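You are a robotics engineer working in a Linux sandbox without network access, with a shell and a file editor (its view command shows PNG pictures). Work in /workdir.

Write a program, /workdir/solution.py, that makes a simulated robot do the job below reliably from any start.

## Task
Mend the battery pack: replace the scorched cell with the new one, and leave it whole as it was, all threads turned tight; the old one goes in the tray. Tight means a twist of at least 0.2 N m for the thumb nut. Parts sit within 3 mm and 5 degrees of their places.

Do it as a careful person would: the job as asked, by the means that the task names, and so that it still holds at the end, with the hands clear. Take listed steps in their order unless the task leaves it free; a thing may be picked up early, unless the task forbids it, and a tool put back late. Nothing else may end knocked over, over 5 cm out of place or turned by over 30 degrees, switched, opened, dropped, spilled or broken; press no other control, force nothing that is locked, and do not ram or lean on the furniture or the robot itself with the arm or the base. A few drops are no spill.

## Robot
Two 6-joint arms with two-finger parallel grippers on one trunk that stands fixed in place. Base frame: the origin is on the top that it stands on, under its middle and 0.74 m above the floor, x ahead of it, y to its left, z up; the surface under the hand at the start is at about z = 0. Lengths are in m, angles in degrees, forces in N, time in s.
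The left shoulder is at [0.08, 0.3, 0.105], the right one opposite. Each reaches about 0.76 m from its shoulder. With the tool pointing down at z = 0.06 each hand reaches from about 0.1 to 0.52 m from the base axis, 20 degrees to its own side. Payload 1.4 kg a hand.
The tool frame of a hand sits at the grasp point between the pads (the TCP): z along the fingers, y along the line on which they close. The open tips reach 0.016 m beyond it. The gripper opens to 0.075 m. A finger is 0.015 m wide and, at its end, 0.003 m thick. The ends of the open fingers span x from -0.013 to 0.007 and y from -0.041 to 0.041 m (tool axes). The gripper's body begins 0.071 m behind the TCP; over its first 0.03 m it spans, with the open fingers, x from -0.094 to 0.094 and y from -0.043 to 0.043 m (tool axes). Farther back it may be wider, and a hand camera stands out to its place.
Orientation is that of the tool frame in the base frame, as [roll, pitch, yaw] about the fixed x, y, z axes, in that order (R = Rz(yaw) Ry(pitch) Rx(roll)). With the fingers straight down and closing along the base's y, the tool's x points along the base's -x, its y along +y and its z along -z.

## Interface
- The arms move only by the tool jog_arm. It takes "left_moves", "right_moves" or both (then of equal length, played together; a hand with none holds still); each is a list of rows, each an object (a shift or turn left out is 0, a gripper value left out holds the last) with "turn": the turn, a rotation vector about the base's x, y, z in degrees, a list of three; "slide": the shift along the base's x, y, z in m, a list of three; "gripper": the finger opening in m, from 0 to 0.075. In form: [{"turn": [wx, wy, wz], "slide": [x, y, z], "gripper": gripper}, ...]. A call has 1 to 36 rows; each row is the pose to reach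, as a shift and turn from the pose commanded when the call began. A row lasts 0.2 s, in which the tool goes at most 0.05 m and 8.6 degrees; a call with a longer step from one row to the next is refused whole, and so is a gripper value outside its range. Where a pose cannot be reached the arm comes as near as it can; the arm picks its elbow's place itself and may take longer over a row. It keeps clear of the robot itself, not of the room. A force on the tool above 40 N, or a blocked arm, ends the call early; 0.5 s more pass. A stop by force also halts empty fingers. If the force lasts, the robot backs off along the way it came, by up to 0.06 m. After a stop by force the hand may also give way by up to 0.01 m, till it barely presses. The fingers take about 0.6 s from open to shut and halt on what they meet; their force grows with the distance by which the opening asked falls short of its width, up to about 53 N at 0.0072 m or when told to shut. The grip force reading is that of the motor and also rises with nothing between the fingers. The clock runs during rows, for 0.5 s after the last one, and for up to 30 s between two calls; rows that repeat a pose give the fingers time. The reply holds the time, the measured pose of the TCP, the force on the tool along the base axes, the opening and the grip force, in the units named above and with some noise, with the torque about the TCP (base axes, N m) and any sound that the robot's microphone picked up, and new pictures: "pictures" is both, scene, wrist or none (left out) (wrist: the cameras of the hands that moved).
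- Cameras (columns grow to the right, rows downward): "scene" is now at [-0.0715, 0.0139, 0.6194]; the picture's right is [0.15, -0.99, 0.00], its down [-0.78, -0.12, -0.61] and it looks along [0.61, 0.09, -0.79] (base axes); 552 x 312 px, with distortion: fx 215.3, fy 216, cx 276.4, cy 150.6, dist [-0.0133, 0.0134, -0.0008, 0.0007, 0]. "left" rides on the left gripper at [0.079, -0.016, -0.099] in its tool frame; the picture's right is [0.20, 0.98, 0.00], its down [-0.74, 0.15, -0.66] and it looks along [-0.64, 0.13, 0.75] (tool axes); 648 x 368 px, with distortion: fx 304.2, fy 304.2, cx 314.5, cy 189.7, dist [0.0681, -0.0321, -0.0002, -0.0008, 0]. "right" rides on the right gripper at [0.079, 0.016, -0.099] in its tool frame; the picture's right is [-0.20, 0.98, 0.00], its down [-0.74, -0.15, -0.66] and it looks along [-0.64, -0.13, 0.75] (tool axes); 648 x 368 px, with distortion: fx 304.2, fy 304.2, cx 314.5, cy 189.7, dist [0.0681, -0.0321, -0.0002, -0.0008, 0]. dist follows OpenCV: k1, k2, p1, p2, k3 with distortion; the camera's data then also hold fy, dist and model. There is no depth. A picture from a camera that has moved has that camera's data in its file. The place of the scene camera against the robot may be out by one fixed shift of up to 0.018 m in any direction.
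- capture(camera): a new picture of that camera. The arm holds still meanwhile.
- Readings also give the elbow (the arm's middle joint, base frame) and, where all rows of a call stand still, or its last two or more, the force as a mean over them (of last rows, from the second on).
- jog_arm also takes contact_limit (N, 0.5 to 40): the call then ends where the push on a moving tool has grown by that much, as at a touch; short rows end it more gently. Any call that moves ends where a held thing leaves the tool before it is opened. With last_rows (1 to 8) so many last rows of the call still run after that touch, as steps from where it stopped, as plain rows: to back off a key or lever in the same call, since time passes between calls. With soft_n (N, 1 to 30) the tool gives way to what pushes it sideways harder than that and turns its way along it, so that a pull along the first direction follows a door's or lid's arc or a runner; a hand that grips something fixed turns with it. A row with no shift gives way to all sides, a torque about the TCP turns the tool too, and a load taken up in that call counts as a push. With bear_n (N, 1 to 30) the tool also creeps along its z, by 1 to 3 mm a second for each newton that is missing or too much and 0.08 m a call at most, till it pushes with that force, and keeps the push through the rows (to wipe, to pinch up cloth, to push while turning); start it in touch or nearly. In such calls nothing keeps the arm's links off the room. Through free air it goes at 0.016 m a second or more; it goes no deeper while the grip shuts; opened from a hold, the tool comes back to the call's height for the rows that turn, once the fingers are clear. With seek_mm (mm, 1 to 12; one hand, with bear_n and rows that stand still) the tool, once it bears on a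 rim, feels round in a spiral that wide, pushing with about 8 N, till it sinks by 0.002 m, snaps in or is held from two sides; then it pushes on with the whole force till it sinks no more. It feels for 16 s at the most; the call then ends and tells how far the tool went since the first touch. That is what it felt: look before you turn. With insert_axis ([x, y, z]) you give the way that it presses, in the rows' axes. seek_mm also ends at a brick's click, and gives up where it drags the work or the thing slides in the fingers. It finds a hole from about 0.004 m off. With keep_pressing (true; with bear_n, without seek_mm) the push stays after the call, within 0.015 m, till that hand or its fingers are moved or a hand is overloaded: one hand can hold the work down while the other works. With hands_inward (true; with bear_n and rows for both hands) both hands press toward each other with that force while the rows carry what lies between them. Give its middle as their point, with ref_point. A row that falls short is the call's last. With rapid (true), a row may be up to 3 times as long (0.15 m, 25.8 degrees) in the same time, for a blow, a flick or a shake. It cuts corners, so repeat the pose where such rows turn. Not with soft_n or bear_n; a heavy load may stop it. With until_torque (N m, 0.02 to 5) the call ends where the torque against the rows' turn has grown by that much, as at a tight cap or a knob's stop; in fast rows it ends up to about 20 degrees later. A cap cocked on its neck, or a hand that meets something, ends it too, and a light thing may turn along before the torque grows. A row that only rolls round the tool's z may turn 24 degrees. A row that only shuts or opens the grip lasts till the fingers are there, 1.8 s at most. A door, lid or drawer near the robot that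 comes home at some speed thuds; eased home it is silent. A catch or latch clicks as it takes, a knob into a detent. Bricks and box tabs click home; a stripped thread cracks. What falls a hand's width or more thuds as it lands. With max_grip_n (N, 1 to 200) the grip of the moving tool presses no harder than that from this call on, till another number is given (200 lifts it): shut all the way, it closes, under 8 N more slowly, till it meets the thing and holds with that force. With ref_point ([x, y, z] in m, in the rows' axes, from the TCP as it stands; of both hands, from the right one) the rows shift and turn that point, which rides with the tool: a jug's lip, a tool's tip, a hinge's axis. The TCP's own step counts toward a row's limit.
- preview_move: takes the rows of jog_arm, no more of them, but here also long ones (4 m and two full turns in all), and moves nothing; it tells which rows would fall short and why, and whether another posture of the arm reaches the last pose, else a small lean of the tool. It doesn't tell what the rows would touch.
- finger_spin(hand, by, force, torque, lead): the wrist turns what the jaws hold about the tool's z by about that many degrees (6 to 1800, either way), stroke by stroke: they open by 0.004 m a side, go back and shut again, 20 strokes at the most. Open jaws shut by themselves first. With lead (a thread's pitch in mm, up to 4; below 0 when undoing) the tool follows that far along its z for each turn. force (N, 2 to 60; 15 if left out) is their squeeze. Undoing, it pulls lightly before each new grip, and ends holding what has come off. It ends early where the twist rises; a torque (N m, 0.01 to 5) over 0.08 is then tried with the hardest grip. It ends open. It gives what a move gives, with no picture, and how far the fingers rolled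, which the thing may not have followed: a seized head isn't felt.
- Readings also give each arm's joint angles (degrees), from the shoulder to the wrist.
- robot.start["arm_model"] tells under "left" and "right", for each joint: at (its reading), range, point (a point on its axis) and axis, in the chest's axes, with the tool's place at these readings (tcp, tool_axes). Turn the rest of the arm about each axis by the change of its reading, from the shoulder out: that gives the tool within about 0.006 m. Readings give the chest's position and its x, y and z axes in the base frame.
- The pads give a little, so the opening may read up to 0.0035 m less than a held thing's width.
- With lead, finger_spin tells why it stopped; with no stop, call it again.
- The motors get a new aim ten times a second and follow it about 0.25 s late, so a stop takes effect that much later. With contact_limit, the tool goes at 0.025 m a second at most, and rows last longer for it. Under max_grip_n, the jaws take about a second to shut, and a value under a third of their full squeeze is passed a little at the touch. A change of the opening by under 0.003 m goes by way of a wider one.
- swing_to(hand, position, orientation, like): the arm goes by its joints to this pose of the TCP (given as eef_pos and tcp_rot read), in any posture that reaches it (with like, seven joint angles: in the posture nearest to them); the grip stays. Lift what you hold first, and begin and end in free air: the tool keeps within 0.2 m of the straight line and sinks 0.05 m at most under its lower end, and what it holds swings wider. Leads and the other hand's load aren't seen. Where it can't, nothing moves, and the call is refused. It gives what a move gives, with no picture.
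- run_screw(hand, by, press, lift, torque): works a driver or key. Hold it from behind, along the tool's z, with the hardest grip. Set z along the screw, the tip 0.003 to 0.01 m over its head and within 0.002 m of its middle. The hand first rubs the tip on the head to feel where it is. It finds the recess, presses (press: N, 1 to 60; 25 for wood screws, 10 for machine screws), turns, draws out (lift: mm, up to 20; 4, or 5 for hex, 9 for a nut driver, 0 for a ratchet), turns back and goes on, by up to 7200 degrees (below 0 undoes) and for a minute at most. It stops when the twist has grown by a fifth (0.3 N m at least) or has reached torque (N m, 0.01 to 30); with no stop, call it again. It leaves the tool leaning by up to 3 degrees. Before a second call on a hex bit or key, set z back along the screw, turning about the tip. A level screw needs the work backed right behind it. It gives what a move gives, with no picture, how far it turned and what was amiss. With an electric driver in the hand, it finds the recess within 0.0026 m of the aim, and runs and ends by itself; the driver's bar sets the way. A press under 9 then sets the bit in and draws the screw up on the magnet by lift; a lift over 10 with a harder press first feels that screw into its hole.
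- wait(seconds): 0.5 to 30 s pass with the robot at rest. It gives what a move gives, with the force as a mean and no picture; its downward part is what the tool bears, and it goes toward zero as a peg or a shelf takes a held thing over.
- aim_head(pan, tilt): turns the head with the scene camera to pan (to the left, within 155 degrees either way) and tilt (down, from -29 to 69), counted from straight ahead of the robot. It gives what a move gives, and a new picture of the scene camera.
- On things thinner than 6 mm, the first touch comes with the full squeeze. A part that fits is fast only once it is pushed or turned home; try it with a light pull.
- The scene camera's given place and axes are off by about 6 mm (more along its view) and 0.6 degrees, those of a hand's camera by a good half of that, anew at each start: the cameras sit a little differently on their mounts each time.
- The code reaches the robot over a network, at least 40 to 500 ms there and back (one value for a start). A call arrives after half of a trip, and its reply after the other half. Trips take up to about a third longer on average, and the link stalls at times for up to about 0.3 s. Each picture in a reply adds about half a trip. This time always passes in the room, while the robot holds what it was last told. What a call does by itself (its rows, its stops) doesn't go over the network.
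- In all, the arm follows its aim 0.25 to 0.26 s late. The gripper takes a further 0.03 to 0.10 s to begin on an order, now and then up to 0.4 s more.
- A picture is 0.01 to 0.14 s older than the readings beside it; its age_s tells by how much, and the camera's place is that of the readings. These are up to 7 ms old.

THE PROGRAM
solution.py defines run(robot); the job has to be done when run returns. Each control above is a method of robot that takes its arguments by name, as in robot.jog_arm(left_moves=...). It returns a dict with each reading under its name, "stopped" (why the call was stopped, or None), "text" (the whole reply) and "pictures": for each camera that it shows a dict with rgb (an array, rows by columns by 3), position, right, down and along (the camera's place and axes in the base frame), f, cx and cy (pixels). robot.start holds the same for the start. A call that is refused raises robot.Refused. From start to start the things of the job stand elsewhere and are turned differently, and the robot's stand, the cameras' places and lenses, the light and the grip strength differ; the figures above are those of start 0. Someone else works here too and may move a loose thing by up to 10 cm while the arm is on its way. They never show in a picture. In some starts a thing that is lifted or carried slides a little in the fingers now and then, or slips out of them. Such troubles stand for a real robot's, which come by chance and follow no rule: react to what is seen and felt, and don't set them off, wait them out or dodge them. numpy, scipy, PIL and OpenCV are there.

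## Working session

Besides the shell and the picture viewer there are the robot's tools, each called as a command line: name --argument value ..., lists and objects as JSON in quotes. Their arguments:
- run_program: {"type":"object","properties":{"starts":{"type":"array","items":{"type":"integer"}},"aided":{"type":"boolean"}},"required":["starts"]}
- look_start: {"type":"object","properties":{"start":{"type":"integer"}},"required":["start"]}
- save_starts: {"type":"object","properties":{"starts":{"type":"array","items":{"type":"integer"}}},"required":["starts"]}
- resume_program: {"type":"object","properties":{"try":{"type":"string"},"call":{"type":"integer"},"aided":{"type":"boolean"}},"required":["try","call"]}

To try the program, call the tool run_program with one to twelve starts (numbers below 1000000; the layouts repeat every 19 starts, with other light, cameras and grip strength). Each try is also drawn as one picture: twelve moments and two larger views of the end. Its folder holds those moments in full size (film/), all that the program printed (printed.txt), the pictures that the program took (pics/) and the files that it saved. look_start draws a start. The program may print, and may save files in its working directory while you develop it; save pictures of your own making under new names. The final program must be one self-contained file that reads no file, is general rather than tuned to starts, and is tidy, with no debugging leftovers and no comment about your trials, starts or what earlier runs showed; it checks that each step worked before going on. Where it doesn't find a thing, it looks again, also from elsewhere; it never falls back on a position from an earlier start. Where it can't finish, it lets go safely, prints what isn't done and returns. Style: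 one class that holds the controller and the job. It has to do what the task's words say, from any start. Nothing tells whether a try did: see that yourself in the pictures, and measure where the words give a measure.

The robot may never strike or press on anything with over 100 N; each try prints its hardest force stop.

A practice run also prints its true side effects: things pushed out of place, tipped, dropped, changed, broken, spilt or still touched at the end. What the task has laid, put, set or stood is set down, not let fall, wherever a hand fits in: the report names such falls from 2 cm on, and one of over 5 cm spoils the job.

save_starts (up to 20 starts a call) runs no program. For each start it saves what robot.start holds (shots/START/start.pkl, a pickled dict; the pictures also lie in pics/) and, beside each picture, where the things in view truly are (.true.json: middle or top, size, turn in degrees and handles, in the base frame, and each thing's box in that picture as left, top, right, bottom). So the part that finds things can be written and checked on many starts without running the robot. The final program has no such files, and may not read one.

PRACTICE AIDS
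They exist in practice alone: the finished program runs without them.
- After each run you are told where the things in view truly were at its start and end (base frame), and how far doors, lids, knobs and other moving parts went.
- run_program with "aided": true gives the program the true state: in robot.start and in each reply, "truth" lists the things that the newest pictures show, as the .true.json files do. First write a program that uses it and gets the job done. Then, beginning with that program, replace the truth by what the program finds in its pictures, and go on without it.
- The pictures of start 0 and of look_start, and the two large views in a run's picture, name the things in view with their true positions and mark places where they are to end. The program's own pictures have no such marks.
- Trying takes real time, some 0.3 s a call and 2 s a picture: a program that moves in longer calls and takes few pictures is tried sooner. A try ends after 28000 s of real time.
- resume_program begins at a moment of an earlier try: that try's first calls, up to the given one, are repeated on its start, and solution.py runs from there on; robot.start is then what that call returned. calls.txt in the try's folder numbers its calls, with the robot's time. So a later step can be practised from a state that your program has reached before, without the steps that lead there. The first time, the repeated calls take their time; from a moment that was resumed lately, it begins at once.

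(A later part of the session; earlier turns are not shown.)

```bash
cd /workdir; cat src/ctrl.py
```

```text
def finger_edges(gap):
    """The outline of both fingers' ends as the hand's camera sees it, in the tool's frame."""
    points, ways = [], []
    for side in (-1, 1):
        corners = (FINGER + [0, gap / 2, 0]) * [1, side, 1]
        for first, count in ((0, 30), (1, 5), (3, 16), (4, 24)):
            span = corners[first + 1] - corners[first]
            points.append(corners[first] + np.linspace(0.12, 0.88, count)[:, None] * span)
            ways.append(np.tile(-side * span / np.linalg.norm(span), (count, 1)))
    points = np.vstack(points)
    return Record(points=points, ways=np.vstack(ways),
                  paints=np.repeat([[TABLE], [BLACK]], len(points), 1))


class PackMender:
    """Drives one arm, by sight of its hand camera, through the exchange of the cell."""

    def __init__(self, robot):
        self.robot, self.reply = robot, robot.start
        self.troubles = RuntimeError, ValueError, robot.Refused
        self.pack = self.home = self.slot = self.held = self.lost = self.aim = None
        self.fitted = {"base": BASE, "lid": lifted(LID, 0, LID_SEAT)}
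        self.fitted.update({f"nut {k}": lifted(NUT, x, NUT_SEAT) for k, x in enumerate(POSTS)})
        self.fitted.update({f"cell {k}": lifted(for_slot(CELL, k), x, CELL_SEAT) for k, x in enumerate(SLOTS)})
        self.things, self.surveyed, self.undone = {}, {}, [0, 0]
        self.use("right")

    # ------------------------------------------------------------ the arm

    def use(self, side):
        """Takes this arm as the working one, knowing nothing yet of its errors."""
        self.side, self.foot = side, self.foot_of(side)
        self.offsets, self.play, self.shift = np.zeros(6), np.zeros(6), np.zeros(3)
        ties = np.eye(12)
        ties[6:9, :6] = -levers(self.foot, self.joints(), self.reading("eef_pos"))[:3]
        sizes = np.r_[np.radians([0.01, 0.8, 0.8, 3, 2, 3]), 0.002, 0.002, 0.002, 0.05, 0.05, 0.5]
        self.doubt = ties @ np.diag(sizes ** 2) @ ties.T
        self.mount = inverse(self.read_tool(side)) @ camera_frame(self.robot.start["pictures"][side])
        self.mount_doubt = np.diag(spread(4, 4, 4, 0.4, 0.4, 0.4) ** 2)

    def foot_of(self, side):
        return np.array(self.reply["chest position"]) + [0.06, 0.3 if side == "left" else -0.3, 0]

    def call(self, control, **arguments):
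        self.reply = {**self.reply, **getattr(self.robot, control)(**arguments)}
        return self.reply

    def reading(self, name):
        return self.reply[f"{self.side}_{name}"]

    def read_tool(self, side):
        turn = Rotation.from_euler("xyz", self.reply[f"{side}_tcp_rot"], degrees=True)
        return pose(self.reply[f"{side}_eef_pos"], turn.as_matrix())

    def joints(self):
        return backward(self.foot, self.read_tool(self.side))

    def tool_at(self, joints):
        return forward(self.foot + self.shift, joints + self.offsets + self.play)

    def tool(self):
        """Where the tool truly is, as far as the pictures have told."""
        return self.tool_at(self.joints())

    def joints_for(self, tool):
        return backward(self.foot + self.shift, tool) - self.offsets - self.play

    def over(self, place, roll):
        """The tool pointing down at places, with the arm's last joint at these angles."""
        yaw = np.arctan2(place[..., 1] - self.foot[1], place[..., 0] - self.foot[0]) - roll
        for _ in range(4):
            yaw = yaw + np.nan_to_num(self.joints_for(pose(place) @ downward(yaw))[..., 5] - roll)
        return pose(place) @ downward(yaw)

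    def eased(self, tool):
        """The tool leaned outward about its tip as far as the wrist needs."""
        out = tool[:3, 3] - self.foot
        tools = turned(np.cross(out, Z) / np.hypot(*out[:2]), np.arange(0, 60, 2) * DEG) @ pose(turn=tool[:3, :3])
        tools[:, :3, 3] = tool[:3, 3]
        return tools[np.argmax(slack(self.joints_for(tools)) > 0)]

    def follow(self, *parts, grip=None, touch=False, **options):
        """Plays paths of joint angles, each led by the joints' friction, and openings between them.

        After a path that ends in touch, the next one starts from its aim, not from where the tool is.
        """
        last = aim = self.joints() if self.aim is None else self.aim
        start, rows = forward(self.foot, last), []
        longest = np.array([0.048, 0.147]) * (3 if options.get("rapid") else 1)
        for part in parts:
            if np.isscalar(part):
                rows.append((rows[-1][0] if rows else np.zeros(6), part))
                continue
            steps = np.diff(part, axis=0, prepend=[last])
            lead = FRICTION * np.tanh(steps * len(part) ** 0.5 / (0.12 * DEG))
            for goal in list(part + lead) + [part[-1] + lead[-1], part[-1]]:
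                step = difference(forward(self.foot, goal), forward(self.foot, aim))
                count = int((np.linalg.norm(step.reshape(2, 3), axis=1) / longest).max()) + 1
                rows += [(difference(tool, start), grip)
                         for tool in forward(self.foot, np.linspace(aim, goal, count + 1)[1:])]
                aim, grip = goal, None
            last = part[-1]
        done, self.aim = np.zeros(6), None
        for first in range(0, len(rows), 36):
            moves = []
            for shift, opening in rows[first:first + 36]:
                turn = rotvec(rotation(shift[3:]) @ rotation(done[3:]).T)
                moves.append({"slide": (shift[:3] - done[:3]).tolist(), "turn": (turn / DEG).tolist()})
                if opening is not None:
                    moves[-1]["gripper"] = opening
            done = shift
            stopped = self.call("jog_arm", **{f"{self.side}_moves": moves}, **options)["stopped"]
            if self.held and self.reading("finger_gap") < self.held.gap - 0.006:
                self.lose()
            if stopped:
                return False
        self.aim = last if touch else None
        return True

    def line(self, begin, end, pace=0.015):
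        """Joint angles that take the tool straight from one frame to another."""
        step = difference(end, begin)
        count = int(max(np.linalg.norm(step[:3]) / pace, np.linalg.norm(step[3:]) / (6 * DEG))) + 1
        return self.joints_for(np.array([nudged(begin, step * (k + 1) / count) for k in range(count)]))

    def arc(self, begin, end):
        """Joint angles that lead evenly from one posture to another."""
        tools = forward(self.foot, np.linspace(begin, end, 9))
        steps = np.array([difference(b, a) for a, b in zip(tools, tools[1:])]).reshape(-1, 2, 3)
        count = int(8 * (np.linalg.norm(steps, axis=2) / [0.03, 7 * DEG]).max()) + 1
        return np.linspace(begin, end, count + 1)[1:]

    def move(self, goal, pace=0.015, **options):
        path = self.line(self.tool(), goal, pace)
        if slack(path).min() < -2:
            raise RuntimeError("a place is out of the arm's reach")
        if not self.follow(path, **options):
            raise RuntimeError(f"the hand was stopped ({self.reply['stopped']})")

    def settle(self, goal, within=0.7 * MM, tries=2):
        """Works off what friction has left between the tool and its goal."""
        for _ in range(tries):
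            miss = difference(goal, self.tool())
            if np.linalg.norm(miss[:3]) < within and np.linalg.norm(miss[3:]) < within / 0.08:
                break
            self.move(goal)

    def grip(self, width, force=200):
        self.follow(width, width, max_grip_n=force, touch=self.aim is not None)
        return self.reading("finger_gap")

    # ------------------------------------------------------------ keeping clear

    def obstacles(self):
        """The (shape, frame) bodies that stand on the bench, the robot's own included, by name."""
        bodies = {name: (thing.shape if name == "tray" else bounds(thing.shape), thing.frame)
                  for name, thing in self.things.items()}
        if "leaflet" in bodies:
            bodies["wall"] = WALL, self.things["leaflet"].frame @ inverse(LEANING)
        return {**bodies, "pack": (bounds(BASE), self.pack), "stand": (STAND, np.eye(4)),
                "idle hand": (IDLE_HAND, self.read_tool("left" if self.side == "right" else "right"))}

    def room(self, frames, points, ignore=()):
        """For each frame, how near the points that it carries come to anything."""
        cloud = scatter(frames, points)
        return np.min([distance(shape, apply(inverse(frame), cloud)).min(-1)
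                       for name, (shape, frame) in self.obstacles().items() if name not in ignore], axis=0)

    def arm_room(self, tools, points=HULL, ignore=()):
        """The same for the tool at these frames, and for the forearm behind it."""
        forearm = links(self.foot, self.joints_for(tools))[2]
        return np.fmin(self.room(tools, points, ignore),
                       self.room(forearm, np.outer([0, 0.5, 1], FOREARM), ["stand"]) - 0.05)

    def rate(self, tools, ignore=(), rise=0.025):
        """How well the hand fits in at each of these frames: its room in m, negative if it doesn't."""
        margin = np.minimum(slack(self.joints_for(tools)), slack(self.joints_for(raised(tools, rise))))
        score = np.full(len(tools), -1.0)
        fits = margin > 1
        fits[fits] = scatter(tools[fits], HULL[HULL[:, 2] < -0.03])[..., 2].min(-1) > 0.008
        score[fits] = self.arm_room(tools[fits], HULL, ignore).clip(None, 0.04) * (margin[fits] / 8).clip(0.5, 1)
        return score

    def routes(self, goal):
        """Yields ways to a goal, in parts of joint angles: first the plain ones, then ones by random detours."""
        start, dice = self.tool(), np.random.default_rng(0)
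        heights = (0, 0.05, 0.08, 0.11, 0.14, 0.17, 0.2)
        for detour, height in zip(*combine(range(30), heights)):
            tops = [self.eased(raised(tool, max(0, height - tool[2, 3]))) for tool in (start, goal)]
            high = self.joints_for(np.array(tops))
            middle = self.tool_at(high.mean(0))
            if detour == 0:
                vias = []
            elif detour == 1:
                vias = [self.joints_for(self.eased(pose((tops[0] + tops[1])[:3, 3] / 2, middle[:3, :3])))]
            else:
                vias = [(high.mean(0) + dice.normal(size=6) * np.radians([15, 15, 20, 20, 20, 20])).clip(*LIMITS)]
            stops = [high[0], *vias, high[1]]
            if np.isfinite(stops).all():
                parts = [self.line(start, tops[0], 0.025)] if height > start[2, 3] else []
                parts += [np.vstack([self.arc(a, b) for a, b in zip(stops, stops[1:])])]
                parts += [self.line(tops[1], goal, 0.025)] if height > goal[2, 3] else []
                if slack(np.vstack(parts)).min() > -2:
                    yield parts

    def travel(self, goal, **options):
        """Takes the hand, and what it holds, to a goal on the way that keeps best clear."""
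        def room(joints):
            tools = self.tool_at(joints)
            return np.minimum(self.arm_room(tools, points), scatter(tools, points)[..., 2].min(-1) + 0.01)

        self.play = np.zeros(6)
        if slack(self.joints_for(goal)) < -1:
            raise RuntimeError("a place is out of the arm's reach")
        points = HULL if self.held is None else np.vstack([HULL, apply(self.held.frame, skin(self.held.shape))])
        at_ends = room(np.array([self.joints(), self.joints_for(goal)])).min()
        best = Record(cost=np.inf, room=-np.inf)
        for number, parts in enumerate(self.routes(goal)):
            path = np.vstack([self.joints(), *parts])
            rooms = room(np.linspace(path[:-1], path[1:], 3)[1:])
            cost = (30 * np.exp(-rooms / 0.006) + 200 * np.exp(-rooms / 0.002)).sum() + len(path) + 2 * len(parts)
            if cost < best.cost:
                best = Record(cost=cost, room=rooms.min(), parts=parts)
            if number > 12 and best.room > min(at_ends - MM, 0.015):
                break
        if best.room < min(at_ends, 0.003) - 0.003:
            raise RuntimeError("the arm finds no way to a place")
        if not self.follow(*best.parts, **options):
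            raise RuntimeError(f"the hand was stopped on its way ({self.reply['stopped']})")

    # ------------------------------------------------------------ the hand's camera

    def look(self, calibrate=False):
        """A picture of the hand's camera, with the fingers masked out."""
        view = develop(self.call("capture", camera=self.side)["pictures"][self.side], self.mount)
        gap = self.reading("finger_gap")
        if calibrate:
            self.calibrate(view, gap)
        for hull in (FINGER[:5], np.vstack([FINGER[[0, 4, 5]], FINGER_ROOT])):
            for side in (-1, 1):
                hide(view, (hull + [0, gap / 2, 0]) * [1, side, 1])
        hide(view, (CARRIAGE - [0, gap / 2, 0]) * [1, -1 if self.side == "left" else 1, 1])
        view.frame = self.tool() @ self.mount
        return view

    def calibrate(self, view, gap):
        """Learns from the fingers' outline how the camera sits on the hand."""
        found = fit(view, None, np.eye(4), self.mount_doubt, edges=finger_edges(gap),
                    reaches=(26, 18, 12, 8, 5, 3, 2, 2))
        if found.support > 0.6:
            self.mount = view.frame = inverse(found.frame) @ self.mount
            self.mount_doubt = np.linalg.inv(np.linalg.inv(self.mount_doubt) + found.certainty)

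    def bearing(self, state, play=1.0):
        """How the arm's errors, the pack's place and the joints' play bear on the pack as seen, and their doubt."""
        posture = self.foot + self.shift + state[6:9], self.joints() + self.offsets + state[:6] + state[12:]
        pack = nudged(self.pack, LEVEL @ state[9:12])
        turns = -levers(*posture, pack[:3, 3])
        return Record(camera=forward(*posture) @ self.mount, pack=pack, doubt=block_diag(self.doubt, play * np.diag(PLAY ** 2)),
                      slopes=np.hstack([turns, -np.eye(6, 3), LEVEL, turns]))

    def pack_doubt(self):
        """How far the pack may appear from where it is believed to be."""
        now = self.bearing(np.zeros(18))
        return now.slopes @ now.doubt @ now.slopes.T

    def register(self, view, found):
        """Kalman step: a fit of the pack corrects the arm's errors and the pack's place.

        A surprising height or tilt is put down to passing play, a surprising place to the pack having moved.
        """
        seen, state = inverse(view.frame) @ found.frame, np.zeros(18)
        noise = np.linalg.inv(found.certainty + np.diag(spread(20, 20, 20, 9, 9, 9) ** -2))
        miss, doubt = difference(self.bearing(state).camera @ seen, self.pack), self.pack_doubt() + noise
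        upright, level = (miss[k] @ np.linalg.solve(doubt[k][:, k], miss[k]) for k in ([2, 3, 4], [0, 1, 5]))
        if level > 16 + upright:
            self.unsettle(np.hypot(*miss[:2]), miss[5] / DEG)
        for _ in range(3):
            now = self.bearing(state, max(1, upright / 6) ** 2)
            gain = now.doubt @ now.slopes.T @ np.linalg.inv(now.slopes @ now.doubt @ now.slopes.T + noise)
            state = gain @ (difference(now.camera @ seen, now.pack) + now.slopes @ state)
        self.doubt = (now.doubt - gain @ now.slopes @ now.doubt)[:12, :12]
        self.offsets, self.shift, self.play = self.offsets + state[:6], self.shift + state[6:9], state[12:]
        self.pack = nudged(self.pack, LEVEL @ state[9:12])
        view.frame = self.tool() @ self.mount

    def unsettle(self, shift, turn):
        """The pack may have moved by about so much."""
        self.doubt[9:, 9:] += np.diag([shift, shift, turn * DEG]) ** 2

    def pack_shape(self):
        return np.vstack(list(self.fitted.values()))

    def load(self):
        """What the hand holds, as a list of (shape, frame) bodies."""
        return [(self.held.shape, self.tool() @ self.held.frame)] if self.held else []

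    def scenery(self, without=None):
        """The pack and the loose things, as a list of (shape, frame) bodies."""
        return [(self.pack_shape(), self.pack)] + [(thing.shape, thing.frame)
                                                   for name, thing in self.things.items() if name != without]
```

```bash
cd /workdir; cat src/shapes.py src/devbase.py; cat tmp/e9.py; cat tmp/lg.sh
```

```text
def lifted(shape, x, z):
    return np.array(shape) + np.array([x, 0, 0, 0, z, z, 0, 0]) * MM


def upended(shape):
    return shape[:, [0, 1, 2, 3, 5, 4, 6, 7]] * [1, 1, 1, 1, -1, -1, 1, 1]


def for_slot(cell, slot):
    """The cells stand in series: every other one has its red end down."""
    return upended(cell) if slot % 2 else cell


def bounds(shape):
    """One block that holds the whole shape."""
    low, high = (shape[:, :2] - shape[:, 2:4]).min(0), (shape[:, :2] + shape[:, 2:4]).max(0)
    return np.array([[*(low + high) / 2, *(high - low) / 2, shape[:, 4].min(), shape[:, 5].max(), 0, 0]])


def distance(shape, points):
    """How far points lie outside a shape; negative inside."""
    nearest = np.inf
    for x, y, a, b, foot, top, _, is_round in shape:
        u, v, w = np.abs(points[..., 0] - x), np.abs(points[..., 1] - y), points[..., 2]
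        gaps = ([np.hypot(u, v) - a] if is_round else [u - a, v - b]) + [np.maximum(foot - w, w - top)]
        gaps = np.array(gaps)
        nearest = np.minimum(nearest, np.linalg.norm(gaps.clip(0), axis=0) + gaps.max(0).clip(None, 0))
    return nearest


def skin(shape):
    """Points spread over the block that holds a shape."""
    x, y, a, b, foot, top = bounds(shape)[0, :6]
    spans = [np.linspace(low, high, int((high - low) / 0.03) + 2)
             for low, high in ((x - a, x + a), (y - b, y + b), (foot, top))]
    return np.stack(combine(*spans), -1)


def resting(shape, tilt):
    """The frame of a shape that rests on the bench at the origin, tilted so."""
    return raised(tilt, -apply(tilt, skin(shape))[:, 2].min())


def on_bench(x, y):
    """Whether places lie on the bench in front of the arms."""
    return (x > 0.09) & (np.abs(y) < 0.28 + 0.3 * x)


def scatter(frames, points):
    """The points as each of many frames holds them."""
    return points @ np.swapaxes(frames[..., :3, :3], -1, -2) + frames[..., None, :3, 3]


# The pack's frame: origin on the bench under its middle, x from the red end on. Sizes in mm.
SLOTS, POSTS = (np.arange(6) - 2.5) * 23, (-82, 82)
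CELL_SEAT, LID_SEAT, NUT_SEAT, STUD_TOP, SOCKET, THREAD, PITCH = 38.5, 60.5, 75, 93.5, 23.5, 5.8, 1
BASE = np.array([block(0, 0, 195.4, 51.8, 0, 6, BLACK), block(0, 0, 143, 24.7, 6, 29.5, BLACK),
                 block(-94, 0, 4, 44, 6, 6.2, RED)] + [rod(x, 0, 12.8, 6, 60.3, METAL) for x in POSTS]
                + [rod(x, 0, 5.8, 60.3, 93.5, METAL) for x in POSTS])
LID = lifted([block(0, 0, 179, 26.7, 60.5, 73, ORANGE), block(0, 0, 181.3, 26.7, 73, 75, GREEN),
              block(0, 3, 43.8, 16.5, 75, 87.6, BLACK), block(-54.1, 2.5, 12.7, 12.7, 75, 83.6, RED),
              block(54.1, 2.5, 12.7, 12.7, 75, 83.6, BLACK)]
             + [rod(x, 2.5, 5, 83.6, 85, METAL) for x in (-54.1, 54.1)]
             + [block(x, -9, 33, 5, 75, 75.2, METAL) for x in (-23, 23)]
             + [block(x, y, 6, 4, 75, 76, BLACK) for x in (-34.7, 34.7) for y in (-0.9, 7.1)], 0, -LID_SEAT)
NUT = np.array([rod(0, 0, 25.2, 4.7, 14.2, METAL), rod(0, 0, 12, 0, 4.7, METAL),
                rod(0, 0, 25.2, 14.2, 14.3, MIRROR), rod(0, 0, 6.8, 14.3, 14.4, BLACK)])
CELL = np.array([rod(0, 0, 18, -32.5, 21.5, TEAL), rod(0, 0, 18, 21.5, 32.5, RED),
                 rod(0, 0, 14, -32.6, -32.5, MIRROR), rod(0, 0, 8, 32.5, 33, MIRROR)])
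SCORCHED = np.array([rod(0, 0, 18, -32.5, 32.5, BROWN)])
TRAY = np.array([block(0, 0, 130, 100, 0, 4, RED)] + [block(x, 0, 3, 100, 4, 35, RED) for x in (-63.5, 63.5)]
                + [block(0, y, 130, 3, 4, 35, RED) for y in (-48.5, 48.5)])
HOLDER = np.array([block(0, 0, 224, 56, 0, 4, WOOD), block(0, 0, 216, 32, 4, 24, WOOD)])
LEAFLET = np.array([block(0, 148, 420, 297, -4, 0, PAPER)] + [block(*print_, 0, 0.1, BLACK) for print_ in (
    (-28, 70, 112, 44), (122, 67, 132, 34), (-149, 184, 80, 14), (-48, 210, 54, 22))]
                   + [block(55, 212, 74, 14, 0, 0.1, ORANGE)])
LEANING = turned(X, 63 * DEG)
WALL = np.array([block(0, 185, 1600, 100, 0, 900, BLACK)])
STAND = np.array([rod(0, 0, 60, 0, 620, BLACK), block(0, 0, 100, 100, 0, 10, BLACK)]
                 + [rod(60, y, 100, 0, 300, BLACK) for y in (-300, 300)]
                 + [block(60, y, 70, 200, 0, 8, BLACK) for y in (-300, 300)])
IDLE_HAND = np.array([block(-43, 0, 104, 130, -230, 16, BLACK), block(60, 0, 104, 80, -140, -85, BLACK)])

UPRIGHT, FLIP = np.eye(4), turned(Y, np.pi)
CELL_RESTS = [raised(UPRIGHT, 32.5 * MM), raised(FLIP, 32.5 * MM), raised(turned(Y, np.pi / 2), 9 * MM)]
ALL_ROUND = turned(Z, np.arange(0, 360, 15) * DEG)

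TOP_GRASPS = grasp(21.5, 0, np.array([0, 180]))
LID_GRASPS = grasp(5, 0, np.array([0, 180]), np.array([20, -20]))

# Turning a nut, in degrees: its whole thread, the wrist's roll to each side, and the turn of one full stroke.
FREE_TURN, ROLL, STROKE = 2160, 110, 236
EASE = np.cumsum([1, 2] + [3] * 7 + [2, 1]) / 27
HUMP = np.minimum(1, np.minimum(4 * EASE, 6 * (1 - EASE)))
# Bracing the pack through a nut at its +x end: the force in N, and the hand's tilt with its moment in N m.
BRACING, TILT, TILTING = np.array([-2, 1.3, -17]), 2 * DEG, 0.65

# Per kind of loose thing: the paint to seek it by, and the ways it can rest.
KINDS = {"tray": (RED, [UPRIGHT]), "pack": (GREEN, [UPRIGHT]), "holder": (WOOD, [UPRIGHT]),
         "new": (TEAL, CELL_RESTS), "old": (BROWN, CELL_RESTS[::2]), "lid": (GREEN, [UPRIGHT]),
         "nut": (METAL, [UPRIGHT])}

# A finger's outline in the tool's frame, y counted outward from its pad, and the hand's bulk.
FINGER = np.array([[-39.6, 1.35, -23.7], [-6.1, -0.55, 13], [7.6, 0.2, 16], [6.25, 2.6, 15.8],
                   [6.35, 7.45, -11.85], [6.6, 24, -51.8]]) * MM
FINGER_ROOT = np.array([[-85, 4, -70], [-85, 26, -70], [7, 4, -63], [7, 26, -63]]) * MM
CARRIAGE = np.array([[x, y, z] for x in (10, -40) for y in (-24, 38) for z in (-64, -70)]) * MM
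HULL = np.array(
    [[x, y * half, z] for z, back, front, half, count in (
        (16, -6, 7, 22, 2), (0, -18, 7, 24, 3), (-16, -33, 7, 28, 3), (-34, -50, 7, 36, 4),
        (-52, -70, 7, 45, 5), (-71, -94, 10, 47, 5), (-85, 95, 95, 40, 1), (-104, -90, 112, 45, 7),
        (-135, -85, 85, 40, 5), (-170, -85, -5, 40, 2), (-205, -85, -5, 40, 2))
     for x in np.linspace(back, front, count) for y in (-1, 0, 1)]) * MM


import pickle, time, os, sys
np.set_printoptions(precision=2, suppress=True, linewidth=200)
def show(d): return np.r_[d[:3]*1000,np.degrees(d[3:])].round(1)
class Dev(PackMender):
    def __init__(s, robot):
        s.log=[]; s.views=[]; s.n=0; s.t0=time.time(); s.true=robot.start.get('truth',[])
        super().__init__(robot)
    def call(s, control, **k):
        r=super().call(control, **k); s.n+=1
        extra=[l for l in r['text'].split('\n') if l and not l.startswith(('left_','right_','chest','head','time_s','taken')) and 'joints allow' not in l and 'truth' not in l[:10]]
        if extra or r['stopped']: print('   !!',s.n,r['stopped'],[e[:160] for e in extra])
        s.log.append((s.n,control,k,{a:b for a,b in r.items() if a not in('pictures','text')}))
        if control=='capture': s.truth()
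        return r
    def tag(s): return '#%d t=%.0f r=%.0f'%(s.n,s.reply['time_s'],time.time()-s.t0)
    def st(s,tag=''):
        t=s.tool(); print(s.tag(),tag,'tool',(t[:3,3]*1000).round(1),'F',s.reading('contact_force'),s.reading('ft_torque'),'gap',s.reading('finger_gap'),s.reading('grasp_force'))
    def move(s,g,*a,**k):
        try: super().move(g,*a,**k)
        finally: print(s.tag(),'touch' if k.get('touch') else 'move',(g[:3,3]*1000).round(1),'miss',show(difference(g,s.tool())),'F',s.reading('contact_force'))
    def travel(s,g,**k):
        r=super().travel(g,**k); print(s.tag(),'travel to',(g[:3,3]*1000).round(),np.degrees(s.joints()).round(),'room %.0f'%(s.last_room*1000),'miss',show(difference(g,s.tool()))); return r
    def grip(s,*a,**k):
        r=super().grip(*a,**k); s.st('grip %.3f'%a[0]); return r
    def look(s,*a,**k):
        v=super().look(*a,**k); p=s.reply['pictures'][s.side]
        s.views.append(dict(n=s.n,pic={**p,'rgb':cv2.imencode('.png',p['rgb'])[1]},seen=np.packbits(v.seen),frame=v.frame.copy(),mount=s.mount.copy(),pack=s.pack,joints=s.joints(),gap=s.reading('finger_gap'),side=s.side,truth=s.reply.get('truth'),offsets=s.offsets.copy(),shift=s.shift.copy(),play=s.play.copy(),fitted=dict(s.fitted),things=pickle.loads(pickle.dumps(s.things)),held=pickle.loads(pickle.dumps(s.held))))
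        return v
    def truth(s):
        now=[(t['name'].split()[-1] if t['name']!='scorched cell' else 'old',*[int(round(c*1000)) for c in t['centre']],int(t['yaw']),int(t['tilt'])) for t in s.reply.get('truth',[]) if 'centre' in t]
        known=s.__dict__.setdefault('known',[])
        near=lambda a,b: a[0]==b[0] and max(abs(a[i]-b[i]) for i in(1,2,3,5))<2 and (abs(a[4]-b[4])<3 or a[0] in('cell','old'))
        new=[t for t in now if not any(near(t,k) for k in known)]; known[:]=[k for k in known if not any(k[0]==t[0] and abs(k[1]-t[1])+abs(k[2]-t[2])<12 for t in new)]+new
        if new: print('    truth',' '.join('%s(%d,%d,%d y%d t%d)'%t for t in new))
    def state(s): return {k:v for k,v in s.__dict__.items() if k not in('robot','reply','log','views','t0','marks','troubles')}
    def mark(s,name):
        s.__dict__.setdefault('marks',{})[name]=pickle.dumps(s.state()); print(s.tag(),'MARK',name)
    def save(s): s.mark('end'); pickle.dump(dict(log=s.log,views=s.views,marks=s.marks),open('log.pkl','wb'))
    def attempt(s,step,*a):
        s.mark(' '.join([step.__name__]+list(map(str,a)))); return super().attempt(step,*a)
    def register(s,v,f):
        d=show(difference(f.frame,s.pack)); super().register(v,f)
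        print(s.tag(),'pack %.2f'%f.support,f.count,d,'off',np.degrees(s.offsets[1:]).round(1),'at',(s.pack[:2,3]*1000).round(1),np.degrees(heading(s.pack)).round(1))
    def fit_pack(s,*a,**k):
        f=super().fit_pack(*a,**k)
        if f.support<=0.66: print(s.tag(),'pack poor %.2f'%f.support,f.count,show(difference(f.frame,s.pack)))
        return f
    def inspect(s,v):
        b=s.held.frame; f=super().inspect(v); print(s.tag(),'in hand',s.held.name,'%.2f'%f.support,f.count,show(difference(s.held.frame,b)),(s.held.frame[:3,3]*1000).round(1)); return f
    def refine(s,name):
        b=s.things[name].frame; f=super().refine(name); print(s.tag(),'refine',name,'%.2f'%f.support,f.count,show(difference(f.frame,b))); return f
    def nut(s,tag):
        s.call('capture',camera=s.side); T=s.reply.get('truth',[])
        n=[t for t in T if 'nut' in t['name']]; b=[t for t in T if 'base' in t['name'] or 'board' in t['name']]
        if b: s.byaw=b[0]['yaw']
        if n:
            n=min(n,key=lambda t:np.linalg.norm(np.array(t['centre'])-s.tool()[:3,3]))
            print('>>',tag,'nut z %.1f rel %.0f'%(n['centre'][2]*1000,(n['yaw']-s.byaw+180)%360-180),'base %.0f'%s.byaw,'undone',np.round(s.undone))
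    def wrench(s,post,roll,pieces,place):
        try: r=super().wrench(post,roll,pieces,place); print('>> wrench',post,roll,pieces,'slid',round(r))
        except RuntimeError as e: print('>> wrench',post,roll,str(e)[:70],'stop'); raise
        if s.true: s.nuts('')
        return r
    def watch_pack(s,*a):
        if sys._getframe(1).f_code.co_name=='wrench': t=s.tool(); print('   >',s.tag(),'z %.1f'%(t[2,3]*1000),'F',s.reading('contact_force'),'T',s.reading('ft_torque'),'gap',s.reading('finger_gap'),'across %.0f'%np.degrees(np.arcsin(abs(t[:3,1]@s.pack[:3,1]))))
        return super().watch_pack(*a)
    def nuts(s,tag):
        T={}
        for cam in ('scene',s.side):
            for t in s.robot.capture(camera=cam).get('truth',[]):
                if 'nut' in t['name']: T[int(np.argmin([np.linalg.norm(s.on_pack(x,83)-t['centre']) for x in POSTS]))]=t
                if 'base' in t['name'] or 'board' in t['name'] and 'b' not in T: T['b']=t
            s.n+=1
        if 'b' in T: b=T['b']; print('>>   ',tag,'rel',['%.0f'%((T[k]['yaw']-b['yaw']+180)%360-180) if k in T else '?' for k in(0,1)],'pack',np.round(np.array(b['centre'])*1000),'yaw %.1f tilt %.1f'%(b['yaw'],b['tilt']))
    def came_off(s):
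        r=super().came_off(); print(s.tag(),'came_off',r,'lift %.1f support %.2f'%s.last_off,'undone',np.round(s.undone)); return r
    def sight(s,v,name,span=0.025):
        b=s.things[name].frame; r=super().sight(v,name,span); f=s.last_fit; print(s.tag(),'sight',name,'WIDE'*(not span),r,'%.2f'%f.support,f.count,show(difference(f.frame,b)),'at',(f.frame[:3,3]*1000).round(1)); return r
    def seen_nut(s,f,seat): print('>> nut height %.1f support %.2f'%(difference(f.frame,seat)[2]*1000+THREAD,f.support),f.count)
    def survey(s):
        super().survey(); print(s.tag(),'survey',' '.join('%s %.2f (%d,%d y%d)'%(k,t.score,*t.frame[:2,3]*1000,heading(t.frame)/DEG) for k,t in s.surveyed.items()))
    def scorched_slot(s,v):
        r=super().scorched_slot(v); print('    slot',r,s.last_colours); return r
def job(s):
    s.mend()
# lg.sh run from to
awk -v a=$2 -v b=$3 '/^#/{n=substr($1,2)+0} n>=a && n<=b' /workdir/runs/$1/log.txt | grep -v "stops so far" | sed 's/t=[0-9]* r=[0-9]* //; s/  */ /g; s/\[ /[/g; s/ \]/]/g; s/off \[[^]]*\]//' | cut -c1-${4:-150}
```

```bash
cd /workdir; echo "--- 38"; bash tmp/lg.sh 035_start38 360 384 170; echo "--- 39 wrench"; bash tmp/lg.sh 035_start39 494 514 170
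```

```text
--- 38
#360 travel to [366. 99. 119.] [-33. 29. 68. 81. -1. -8.] room 9 miss [1.3 0.5 -2. 0.1 0. 0.2]
#361 pack 0.88 526 [2.4 6.8 -1.6 0.1 -0.1 0.1]  at [311. 45.] -133.0
#362 move [367. 105. 98.7] miss [1.3 1.6 -0.6 0.3 -0.4 0.] F [-1.8, 0.1, 0.6]
#363 move [367. 105. 98.7] miss [1. 1.3 -0.7 0.3 -0.3 0.] F [-0.7, -1.4, 0.8]
#364 grip 0.000 tool [366.6 104.7 99.4] F [2.1, -2.2, 5.0] [0.11, -0.01, 0.01] gap 0.0233 53.4
 > #366 z 96.7 F [0.4, 1.6, 14.3] T [-0.3, 0.23, 0.34] gap 0.0233 across 10
#367 pack 0.90 674 [-18.9 29. -1.6 -0.2 0.3 -23.1]  at [293.6 75.8] -156.0
#370 grip 0.034 tool [370.4 113. 100.7] F [-3.0, 2.1, -1.1] [0.02, 0.0, -0.04] gap 0.0341 0.0
#371 move [370.4 113. 120.7] miss [-1.4 -1.4 1.8 -0.2 0.4 -0.] F [-3.7, 2.6, -3.0]
>> wrench 0 -8 1 slid 23
#372 travel to [367. 105. 119.] [-32. 29. 69. 81. -1. -6.] room 9 miss [-0.9 -1.5 -0.1 -0.4 0. -0.2]
#373 pack 0.91 605 [7.7 4.5 -1.5 0.1 0.1 3.5]  at [317.4 48.3] -129.8
#374 move [370. 111.3 98.7] miss [2.3 3.4 -6.8 0.9 0.6 0.4] F [1.1, -2.8, 6.0]
#375 move [370. 111.3 98.7] miss [2.2 2.9 -6.2 0.8 0.5 0.2] F [-3.4, 0.3, 6.3]
#376 grip 0.000 tool [369.5 111.6 105.] F [-2.7, -0.2, 7.6] [0.13, -0.02, 0.01] gap 0.0045 52.8
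>> wrench 0 -6 the fingers missed the nut 0 stop
Trying again: the fingers missed the nut 0
#377 grip 0.014 tool [369.9 113.4 105.] F [-2.3, 1.3, 5.2] [0.04, 0.03, -0.03] gap 0.015 1.2
#378 move [369.9 113.4 145.] miss [-1.5 0.4 12.3 -0.5 -0.8 0.] F [-2.4, 1.3, -0.4]
#379 travel to [370. 111. 119.] [-24. 16. 87. 75. -2. -98.] room 9 miss [1.2 -1.3 1.4 0.6 -0.3 -0.2]
#380 pack 0.68 310 [0.2 0.5 -2.3 0.3 0.1 -0.2]  at [317.7 47.9] -130.0
#381 move [370.4 110.7 98.7] miss [0.2 0.7 2.3 0.1 -0.4 -0.1] F [-4.1, 2.3, -2.2]
#382 move [370.4 110.7 98.7] miss [-3. 0.8 -2.5 0.2 0.5 0.] F [2.3, -0.8, 0.6]
#383 grip 0.000 tool [372.5 110.3 101.2] F [0.4, 0.1, 1.3] [0.01, 0.02, -0.03] gap 0.0237 52.2
 > #385 z 98.6 F [0.7, 0.5, 19.9] T [-0.05, -0.04, 0.31] gap 0.0234 across 83
--- 39 wrench
#494 move [238.5 25.6 98.7] miss [0.3 0.1 0.7 0.1 -0.1 -0.] F [-0.6, 0.3, -0.2]
#495 grip 0.000 tool [238.4 25.3 98.1] F [0.3, -0.9, 0.8] [0.04, 0.01, 0.02] gap 0.0234 55.3
 > #497 z 95.9 F [-1.4, -0.5, 16.6] T [0.52, -0.26, 0.34] gap 0.0238 across 9
#498 pack 0.73 684 [28.3 -24.7 -1.4 -0.2 -0.1 -25.6]  at [308.5 71.9] -146.9
#501 grip 0.035 tool [237.7 22.1 99.] F [-0.4, -1.1, -0.9] [-0.05, 0.02, -0.06] gap 0.0348 0.0
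#502 move [237.7 22.1 119.] miss [-0.1 0.6 -0.3 0.1 -0. -0.1] F [0.8, -1.5, -0.1]
>> wrench 1 -40 1 slid 26
#503 travel to [244. 23. 119.] [-53. 16. 86. 74. -3. -42.] room 9 miss [-0.2 -1.3 -1.5 -0.1 0.3 -0.5]
#504 pack 0.89 821 [-7.8 -2.6 0.9 -0.3 0. 2.1]  at [273.3 95.2] -114.5
#505 move [239.3 20.6 98.7] miss [-3.4 -3. -6.9 0.2 0.3 0.2] F [2.2, -0.3, 7.9]
#506 move [239.3 20.6 98.7] miss [-1.7 -2. -6.1 0.6 0.5 -0.1] F [2.0, 3.0, 6.9]
#507 grip 0.000 tool [239. 17.4 105.4] F [1.6, 0.1, 10.6] [0.09, 0.02, -0.07] gap 0.0045 55.3
>> wrench 1 -42 the fingers missed the nut 1 stop
Trying again: the fingers missed the nut 1
#508 grip 0.014 tool [238.6 14.2 105.6] F [1.1, -2.4, 7.9] [0.09, 0.02, 0.0] gap 0.0145 0.1
#509 move [238.6 14.2 145.6] miss [2.2 -4. 14.3 -2.6 -1. 0.2] F [0.1, 0.4, 0.2]
#510 travel to [239. 21. 119.] [-51. 8. 96. 73. -3. -98.] room 9 miss [-0.9 0.7 -2.2 -0.5 -0.2 0.2]
#511 pack 0.78 339 [-0.4 -3.5 1.4 -0.3 -0.1 -0.2]  at [273.1 94.] -114.6
#512 move [239. 19.4 98.7] miss [0. -0.6 3.5 0. -0. -0.1] F [0.8, 0.4, -0.8]
#513 move [239. 19.4 98.7] miss [0. 0.1 0.9 0. -0. 0.] F [2.3, -2.1, -0.1]
#514 grip 0.000 tool [239.1 19.4 97.7] F [-0.9, 1.0, 0.5] [-0.04, 0.07, -0.07] gap 0.0235 55.1
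 > #516 z 95.7 F [-0.7, -1.9, 13.2] T [0.51, 0.29, 0.21] gap 0.0235 across 44
```

```bash
cd /workdir; echo "--- 39 lid"; bash tmp/lg.sh 035_start39 196 290 140
```

```text
--- 39 lid
#196 touch [257.1 88.7 69.6] miss [-0.4 -0.2 -1.3 0.1 -0.1 -0.2] F [0.4, -0.6, 0.3]
#197 grip 0.029 tool [257.5 89. 70.9] F [0.3, -0.7, 0.0] [0.0, 0.03, 0.0] gap 0.0291 0.0
#198 move [257.5 89. 105.9] miss [-0.5 -0.3 -0.3 -0.1 0.1 0.] F [-4.3, 2.3, -4.0]
#198 MARK fit_lid
#200 travel to [85. -93. 65.] [-93. 32. 75. 69. -3. 46.] room 8 miss [-2.2 -1.6 -3.1 -0. -0.3 -0.1]
#201 sight lid True 0.67 238 [-1.6 -1.5 3. -0.3 0.3 0.1] at [98.4 -81.5 3.]
#202 move [83.2 -94.2 31.1] miss [0.4 1.9 -0.1 -0. 0. 0.1] F [0.8, 1.5, -0.3]
#203 refine lid 0.71 411 [-0.8 0.3 1.2 0. -0.1 0.1]
#204 move [82.4 -94. 22.3] miss [-0.4 -0.1 1.1 0.1 -0.1 -0.1] F [0.6, -0.1, 0.6]
#205 move [82.4 -94. 22.3] miss [-0.1 -0.1 -0.4 -0. 0. -0.1] F [-0.1, 0.4, 0.4]
#206 grip 0.000 tool [82.7 -94. 22.6] F [0.0, -1.3, 0.1] [0.02, 0.07, 0.0] gap 0.0268 37.3
#208 travel to [239. 142. 121.] [-31. -11. 115. 73. -2. -84.] room 11 miss [2.2 -1.4 1.5 -0.4 -0.2 0.3]
#209 in hand lid 0.58 219 [0. 0. 0. 0. 0. 0.] [19.7 0. 18.3]
#209 pack 0.88 443 [-1.3 -0.7 -2.1 0.3 0.6 -0.1]  at [262.8 97.2] -128.2
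#210 move [275. 112.8 118.8] miss [-0.1 -0.9 1.2 -0.1 0.1 -0.] F [-1.0, 0.8, -1.7]
#211 in hand lid 0.60 231 [0. 0. 0. 0. 0. 0.] [19.7 0. 18.3]
#211 pack 0.97 140 [5.3 -7.6 -0.4 -0.1 0.2 4.7]  at [268.4 88.8] -123.6
#212 move [279.3 105.3 115.8] miss [-0.8 -0.6 0.4 -0.2 0. 0.2] F [0.9, 0.2, -0.6]
#213 move [279.3 105.3 115.8] miss [-0.3 -0.1 0.4 -0.2 -0.1 -0.1] F [-1.1, 0.1, -1.3]
#214 touch [279.3 105.3 103.8] miss [0.4 1.4 2. 0.4 0. -0.] F [-0.1, 0.3, -2.6]
#215 touch [278.9 103.9 73.8] miss [-2.6 8.1 -15.6 2.9 1.4 -0.1] F [0.5, 1.7, 8.0]
#217 touch [278.9 103.9 73.8] miss [-5.1 11. -15.3 3.9 2.6 -0.2] F [-0.9, 1.4, 6.0]
#219 touch [278.9 103.9 73.8] miss [-7.2 12.3 -15.1 4.5 3.1 -0.2] F [-2.8, 0.5, 4.8]
#221 move [278.9 103.9 119.8] miss [2. 2.5 1. 0.8 0. -0.1] F [-2.2, 2.2, -2.9]
Trying again: the lid doesn't go home
#222 move [276.8 101.4 133.8] miss [-1.2 -0.1 -3.5 0. 0.2 -0.1] F [-0.7, 0.4, -1.6]
#223 travel to [335. 287. 38.] [-6. 8. 115. 53. -3. 33.] room 30 miss [1.5 0.2 0.9 0. -0.3 -0.2]
#224 in hand lid 0.62 243 [-0.2 0. 2.8 0.1 -5.4 0.2] [19.5 0. 21.1]
#225 touch [336.4 286.3 15.1] miss [-0.8 -0.7 -3.9 -0.2 0.1 0.] F [0.8, -1.1, 0.7]
#226 touch [337.3 287. 18.5] miss [-2.8 -0.3 -2. -0.1 0.6 0.] F [1.8, 0.4, 0.0]
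#227 grip 0.041 tool [339.8 287. 20.4] F [-1.7, 0.2, 0.6] [0.03, -0.02, 0.02] gap 0.0408 0.0
#228 move [339.8 287. 60.4] miss [-1.9 -0.2 0.6 0.1 0.2 -0.] F [1.1, 0.1, 0.9]
#229 travel to [335. 287. 65.] [-6. 7. 111. 60. -3. 33.] room 19 miss [1.4 0.2 0. -0.2 -0.4 0.2]
#230 sight lid True 0.93 310 [3.3 0.1 -1.8 0.3 0.4 -0.4] at [323.3 300.1 -1.8]
#231 move [338.7 287.1 26.1] miss [-1. 0.4 -1.3 0.2 0.2 0.1] F [-1.7, -0.5, -0.2]
#232 refine lid 0.85 342 [0.1 -0.1 0.1 -0. 0.2 0.]
#233 move [338.8 286.9 16.2] miss [-0.4 -0.3 -0.2 0.1 0.2 -0.] F [-0.3, -0.8, -0.2]
#234 grip 0.000 tool [339.1 287.3 16.4] F [-0.7, -0.4, -0.1] [-0.02, -0.01, -0.04] gap 0.0266 32.8
#235 travel to [242. 130. 121.] [-33. -9. 113. 73. -3. -91.] room 11 miss [0.9 0.6 1.1 -0.2 -0.3 -0.2]
#236 in hand lid 0.59 218 [0. 0. 0. 0. 0. 0.] [20. 0. 18.1]
#236 pack 0.85 411 [10.7 -18.6 -2. 0.3 0.4 8.4]  at [280.7 69.] -115.2
#237 travel to [249. 106. 121.] [-37. -7. 112. 72. -2. -102.] room 11 miss [-0.8 -2.9 1.8 -0.1 0.2 0.]
#238 in hand lid 0.57 219 [0. 0. 0. 0. 0. 0.] [20. 0. 18.1]
#238 pack 0.85 429 [-0.6 1.7 -1.4 0.2 0.4 0.1]  at [281.3 69.5] -115.2
#239 move [289.8 87.6 118.7] miss [8. -2.8 0.2 -1. -1.5 1.3] F [-2.2, 0.9, -1.2]
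#240 in hand lid 0.58 223 [0. 0. 0. 0. 0. 0.] [20. 0. 18.1]
#240 pack 0.86 196 [2.2 -0.6 -0.7 0.4 0.8 0.6]  at [283.1 68.9] -114.9
#241 move [291.5 87. 115.7] miss [1.6 0.2 0.2 -0.1 -0.3 0.1] F [-1.3, 0.3, -0.7]
#242 move [291.5 87. 115.7] miss [-0.1 0.9 0.1 0.1 0. -0.1] F [-0.3, 0.7, -0.4]
#243 move [291.5 87. 115.7] miss [0.2 0.3 -0.3 -0. -0. -0.1] F [-1.3, -0.2, 0.1]
#244 touch [291.5 87. 103.7] miss [4. 0.2 -1.8 0.4 -0.9 0.1] F [-2.9, 1.1, -0.3]
#245 touch [287.5 86.9 73.7] miss [-0.3 5.6 -17.1 3. 0.6 0.2] F [-1.7, 0.3, 8.7]
#247 touch [287.5 86.9 73.7] miss [-2.2 7. -16.9 3.3 1.3 0.] F [-4.2, 3.7, 6.5]
#249 touch [287.5 86.9 73.7] miss [-6.5 9.4 -17. 3.8 2. -0.2] F [-1.2, 1.8, 7.2]
#251 move [287.5 86.9 119.7] miss [-8.6 3.4 -0.4 1.2 1.6 -1.2] F [-0.2, 0.5, -1.1]
Trying again: the lid doesn't go home
#252 move [296.1 83.5 135.1] miss [-0.6 -0.4 -0. -0.1 0.2 0.] F [-0.7, 0.6, -1.7]
#253 travel to [335. 287. 38.] [-6. 8. 115. 54. -3. 33.] room 29 miss [0. 1.1 -1.5 0.1 -0.3 -0.2]
#254 in hand lid 0.66 254 [-0.8 -0.1 2.4 0.1 -4.4 0.2] [19.3 -0.1 20.5]
#255 touch [335.9 286.8 15.] miss [2.4 -1.8 -2.8 -0.3 -0.3 0.] F [-5.3, 0.7, 0.1]
#256 touch [333.6 288.6 17.3] miss [0.1 -0.3 -0.9 -0.1 -0.1 0.] F [0.2, 0.6, -0.4]
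#257 grip 0.041 tool [333.4 288.9 18.3] F [-0.2, -0.9, 0.4] [-0.02, -0.01, 0.05] gap 0.0404 0.0
#258 move [333.4 288.9 58.3] miss [-1.7 0.4 -0.5 -0. -0.2 0.1] F [-1.2, -1.0, -0.6]
#259 travel to [335. 287. 65.] [-6. 6. 111. 60. -2. 33.] room 19 miss [2.4 -0.4 -0. -0.4 -0.3 0.]
#260 sight lid True 0.91 286 [-1.8 2.7 -1.4 0.2 0.3 0.] at [318.2 302.7 -1.4]
#261 move [333.7 289.8 26.5] miss [0. -0. -1. 0.3 0.3 -0.2] F [-3.0, 0.5, -0.9]
#262 refine lid 0.80 333 [-0.1 -0.5 -0.1 0.1 0.3 0.]
#263 move [333.6 289.4 16.3] miss [0.6 -0.1 0.9 0.1 -0. 0.1] F [-1.8, -0.1, -0.8]
#264 move [333.6 289.4 16.3] miss [-2.3 0.3 -0.8 0.1 0.3 0.1] F [0.1, -0.2, 0.8]
#265 grip 0.000 tool [335.8 289.2 17.1] F [-0.1, 0.1, 0.4] [0.07, 0.09, -0.04] gap 0.0266 33.0
#266 travel to [251. 108. 121.] [-36. -6. 111. 72. -2. -102.] room 11 miss [-0. -2.3 2.1 -0.3 -0.5 0.1]
#267 in hand lid 0.59 214 [0. 0. 0. 0. 0. 0.] [21.9 0. 18.7]
#267 pack 0.87 388 [25.4 -18.8 -1.7 0. 0.4 0.8]  at [309.3 49.4] -114.4
#268 travel to [277. 88. 121.] [-37. 0. 104. 72. -2. -103.] room 11 miss [0.9 0.7 -1. 0.3 0.3 -0.]
#269 in hand lid 0.61 223 [-0.3 -0.2 -0.3 -0.1 0. -0.4] [21.6 -0.2 18.4]
#269 pack 0.84 415 [-0.8 0.4 -1. -0.1 0.4 0.2]  at [309.9 49.6] -114.3
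#270 move [318.7 69.2 119.] miss [-0.6 0.8 0.7 -0.1 0.3 0.1] F [-1.5, 0.8, -0.9]
#271 in hand lid 0.60 218 [0.1 -0. -0.2 -0. 0.1 -0.] [21.7 -0.2 18.2]
#271 pack 1.00 69 [0.3 -0.2 0. -0. -0. -0.2]  at [309.7 49.6] -114.3
#272 move [318.5 69.2 115.9] miss [0.8 -0.3 0.5 -0.2 -0.4 -0.1] F [-1.1, 1.0, -0.9]
#273 move [318.5 69.2 115.9] miss [-0.3 0.2 0.4 0. -0.1 -0.2] F [1.6, -2.1, -0.4]
#274 move [318.5 69.2 115.9] miss [-0.3 -0. 0.4 0. -0.2 0.1] F [2.1, -1.6, 0.6]
#275 touch [318.5 69.2 103.9] miss [0.4 -0. 0.4 0.1 0.3 0.2] F [-0.5, 0.9, -0.4]
#276 touch [318.2 69.2 73.9] miss [-0.2 0.3 -5.3 0.6 0.6 -0.1] F [-2.4, 0.9, 1.4]
#277 touch [318.3 68.9 78.2] miss [0.2 0.4 -1.5 0. 0.1 0.1] F [1.7, -1.0, 1.6]
#278 grip 0.039 tool [318.8 68.3 79.5] F [2.1, -1.7, 1.0] [0.05, 0.07, -0.02] gap 0.0384 0.1
#279 move [318.8 68.3 114.5] miss [-1.5 0.2 -1.2 0.3 0.4 -0.] F [2.1, -2.0, 1.1]
#279 MARK fit_nut 0
#280 travel to [220. 240. 52.] [-4. -22. 138. 61. -3. -65.] room 18 miss [1. 0.2 -1.2 0.1 -0.2 -0.]
#281 sight nut 0 True 0.87 116 [-0.7 4. -2.5 -0.2 -0. 0.] at [219.3 244. -2.5]
#282 move [219.3 244.1 31.] miss [0.7 0.1 1.6 -0.2 -0.1 0.1] F [-1.1, -0.5, -0.5]
#283 refine nut 0 0.95 144 [0.2 0.6 -0.8 0.1 -0.1 0.]
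#284 move [219.4 244.7 20.2] miss [-0.3 -0.4 0.2 0.1 -0.3 -0.] F [1.7, -1.3, -0.5]
#285 grip 0.000 tool [220. 244.8 21.2] F [1.2, -0.4, -0.6] [-0.01, 0.01, 0.0] gap 0.0237 32.7
#286 travel to [344. 124. 131.] [-25. 15. 85. 76. -3. -52.] room 13 miss [-1.2 0.9 -0.8 0.4 0.2 -0.3]
#287 in hand nut 0 0.85 100 [0.8 0.2 -2. 0.1 -0.1 0.] [1.2 0.2 22.5]
#287 pack 0.87 262 [-1.5 1.1 -0.8 0.1 0.7 0.]  at [310.3 49.4] -114.4
#288 move [345.4 124.4 120.] miss [2.5 -0.7 1.3 -0. -0.2 0.3] F [0.4, -0.6, 0.2]
#289 move [345.4 124.4 120.] miss [-1. 0.3 -0.8 0. 0.2 0.1] F [-2.5, -0.2, -1.3]
#290 move [345.4 124.4 120.] miss [0.4 -0.1 0.5 -0. -0.2 0.1] F [-0.9, -0.2, -1.6]
```

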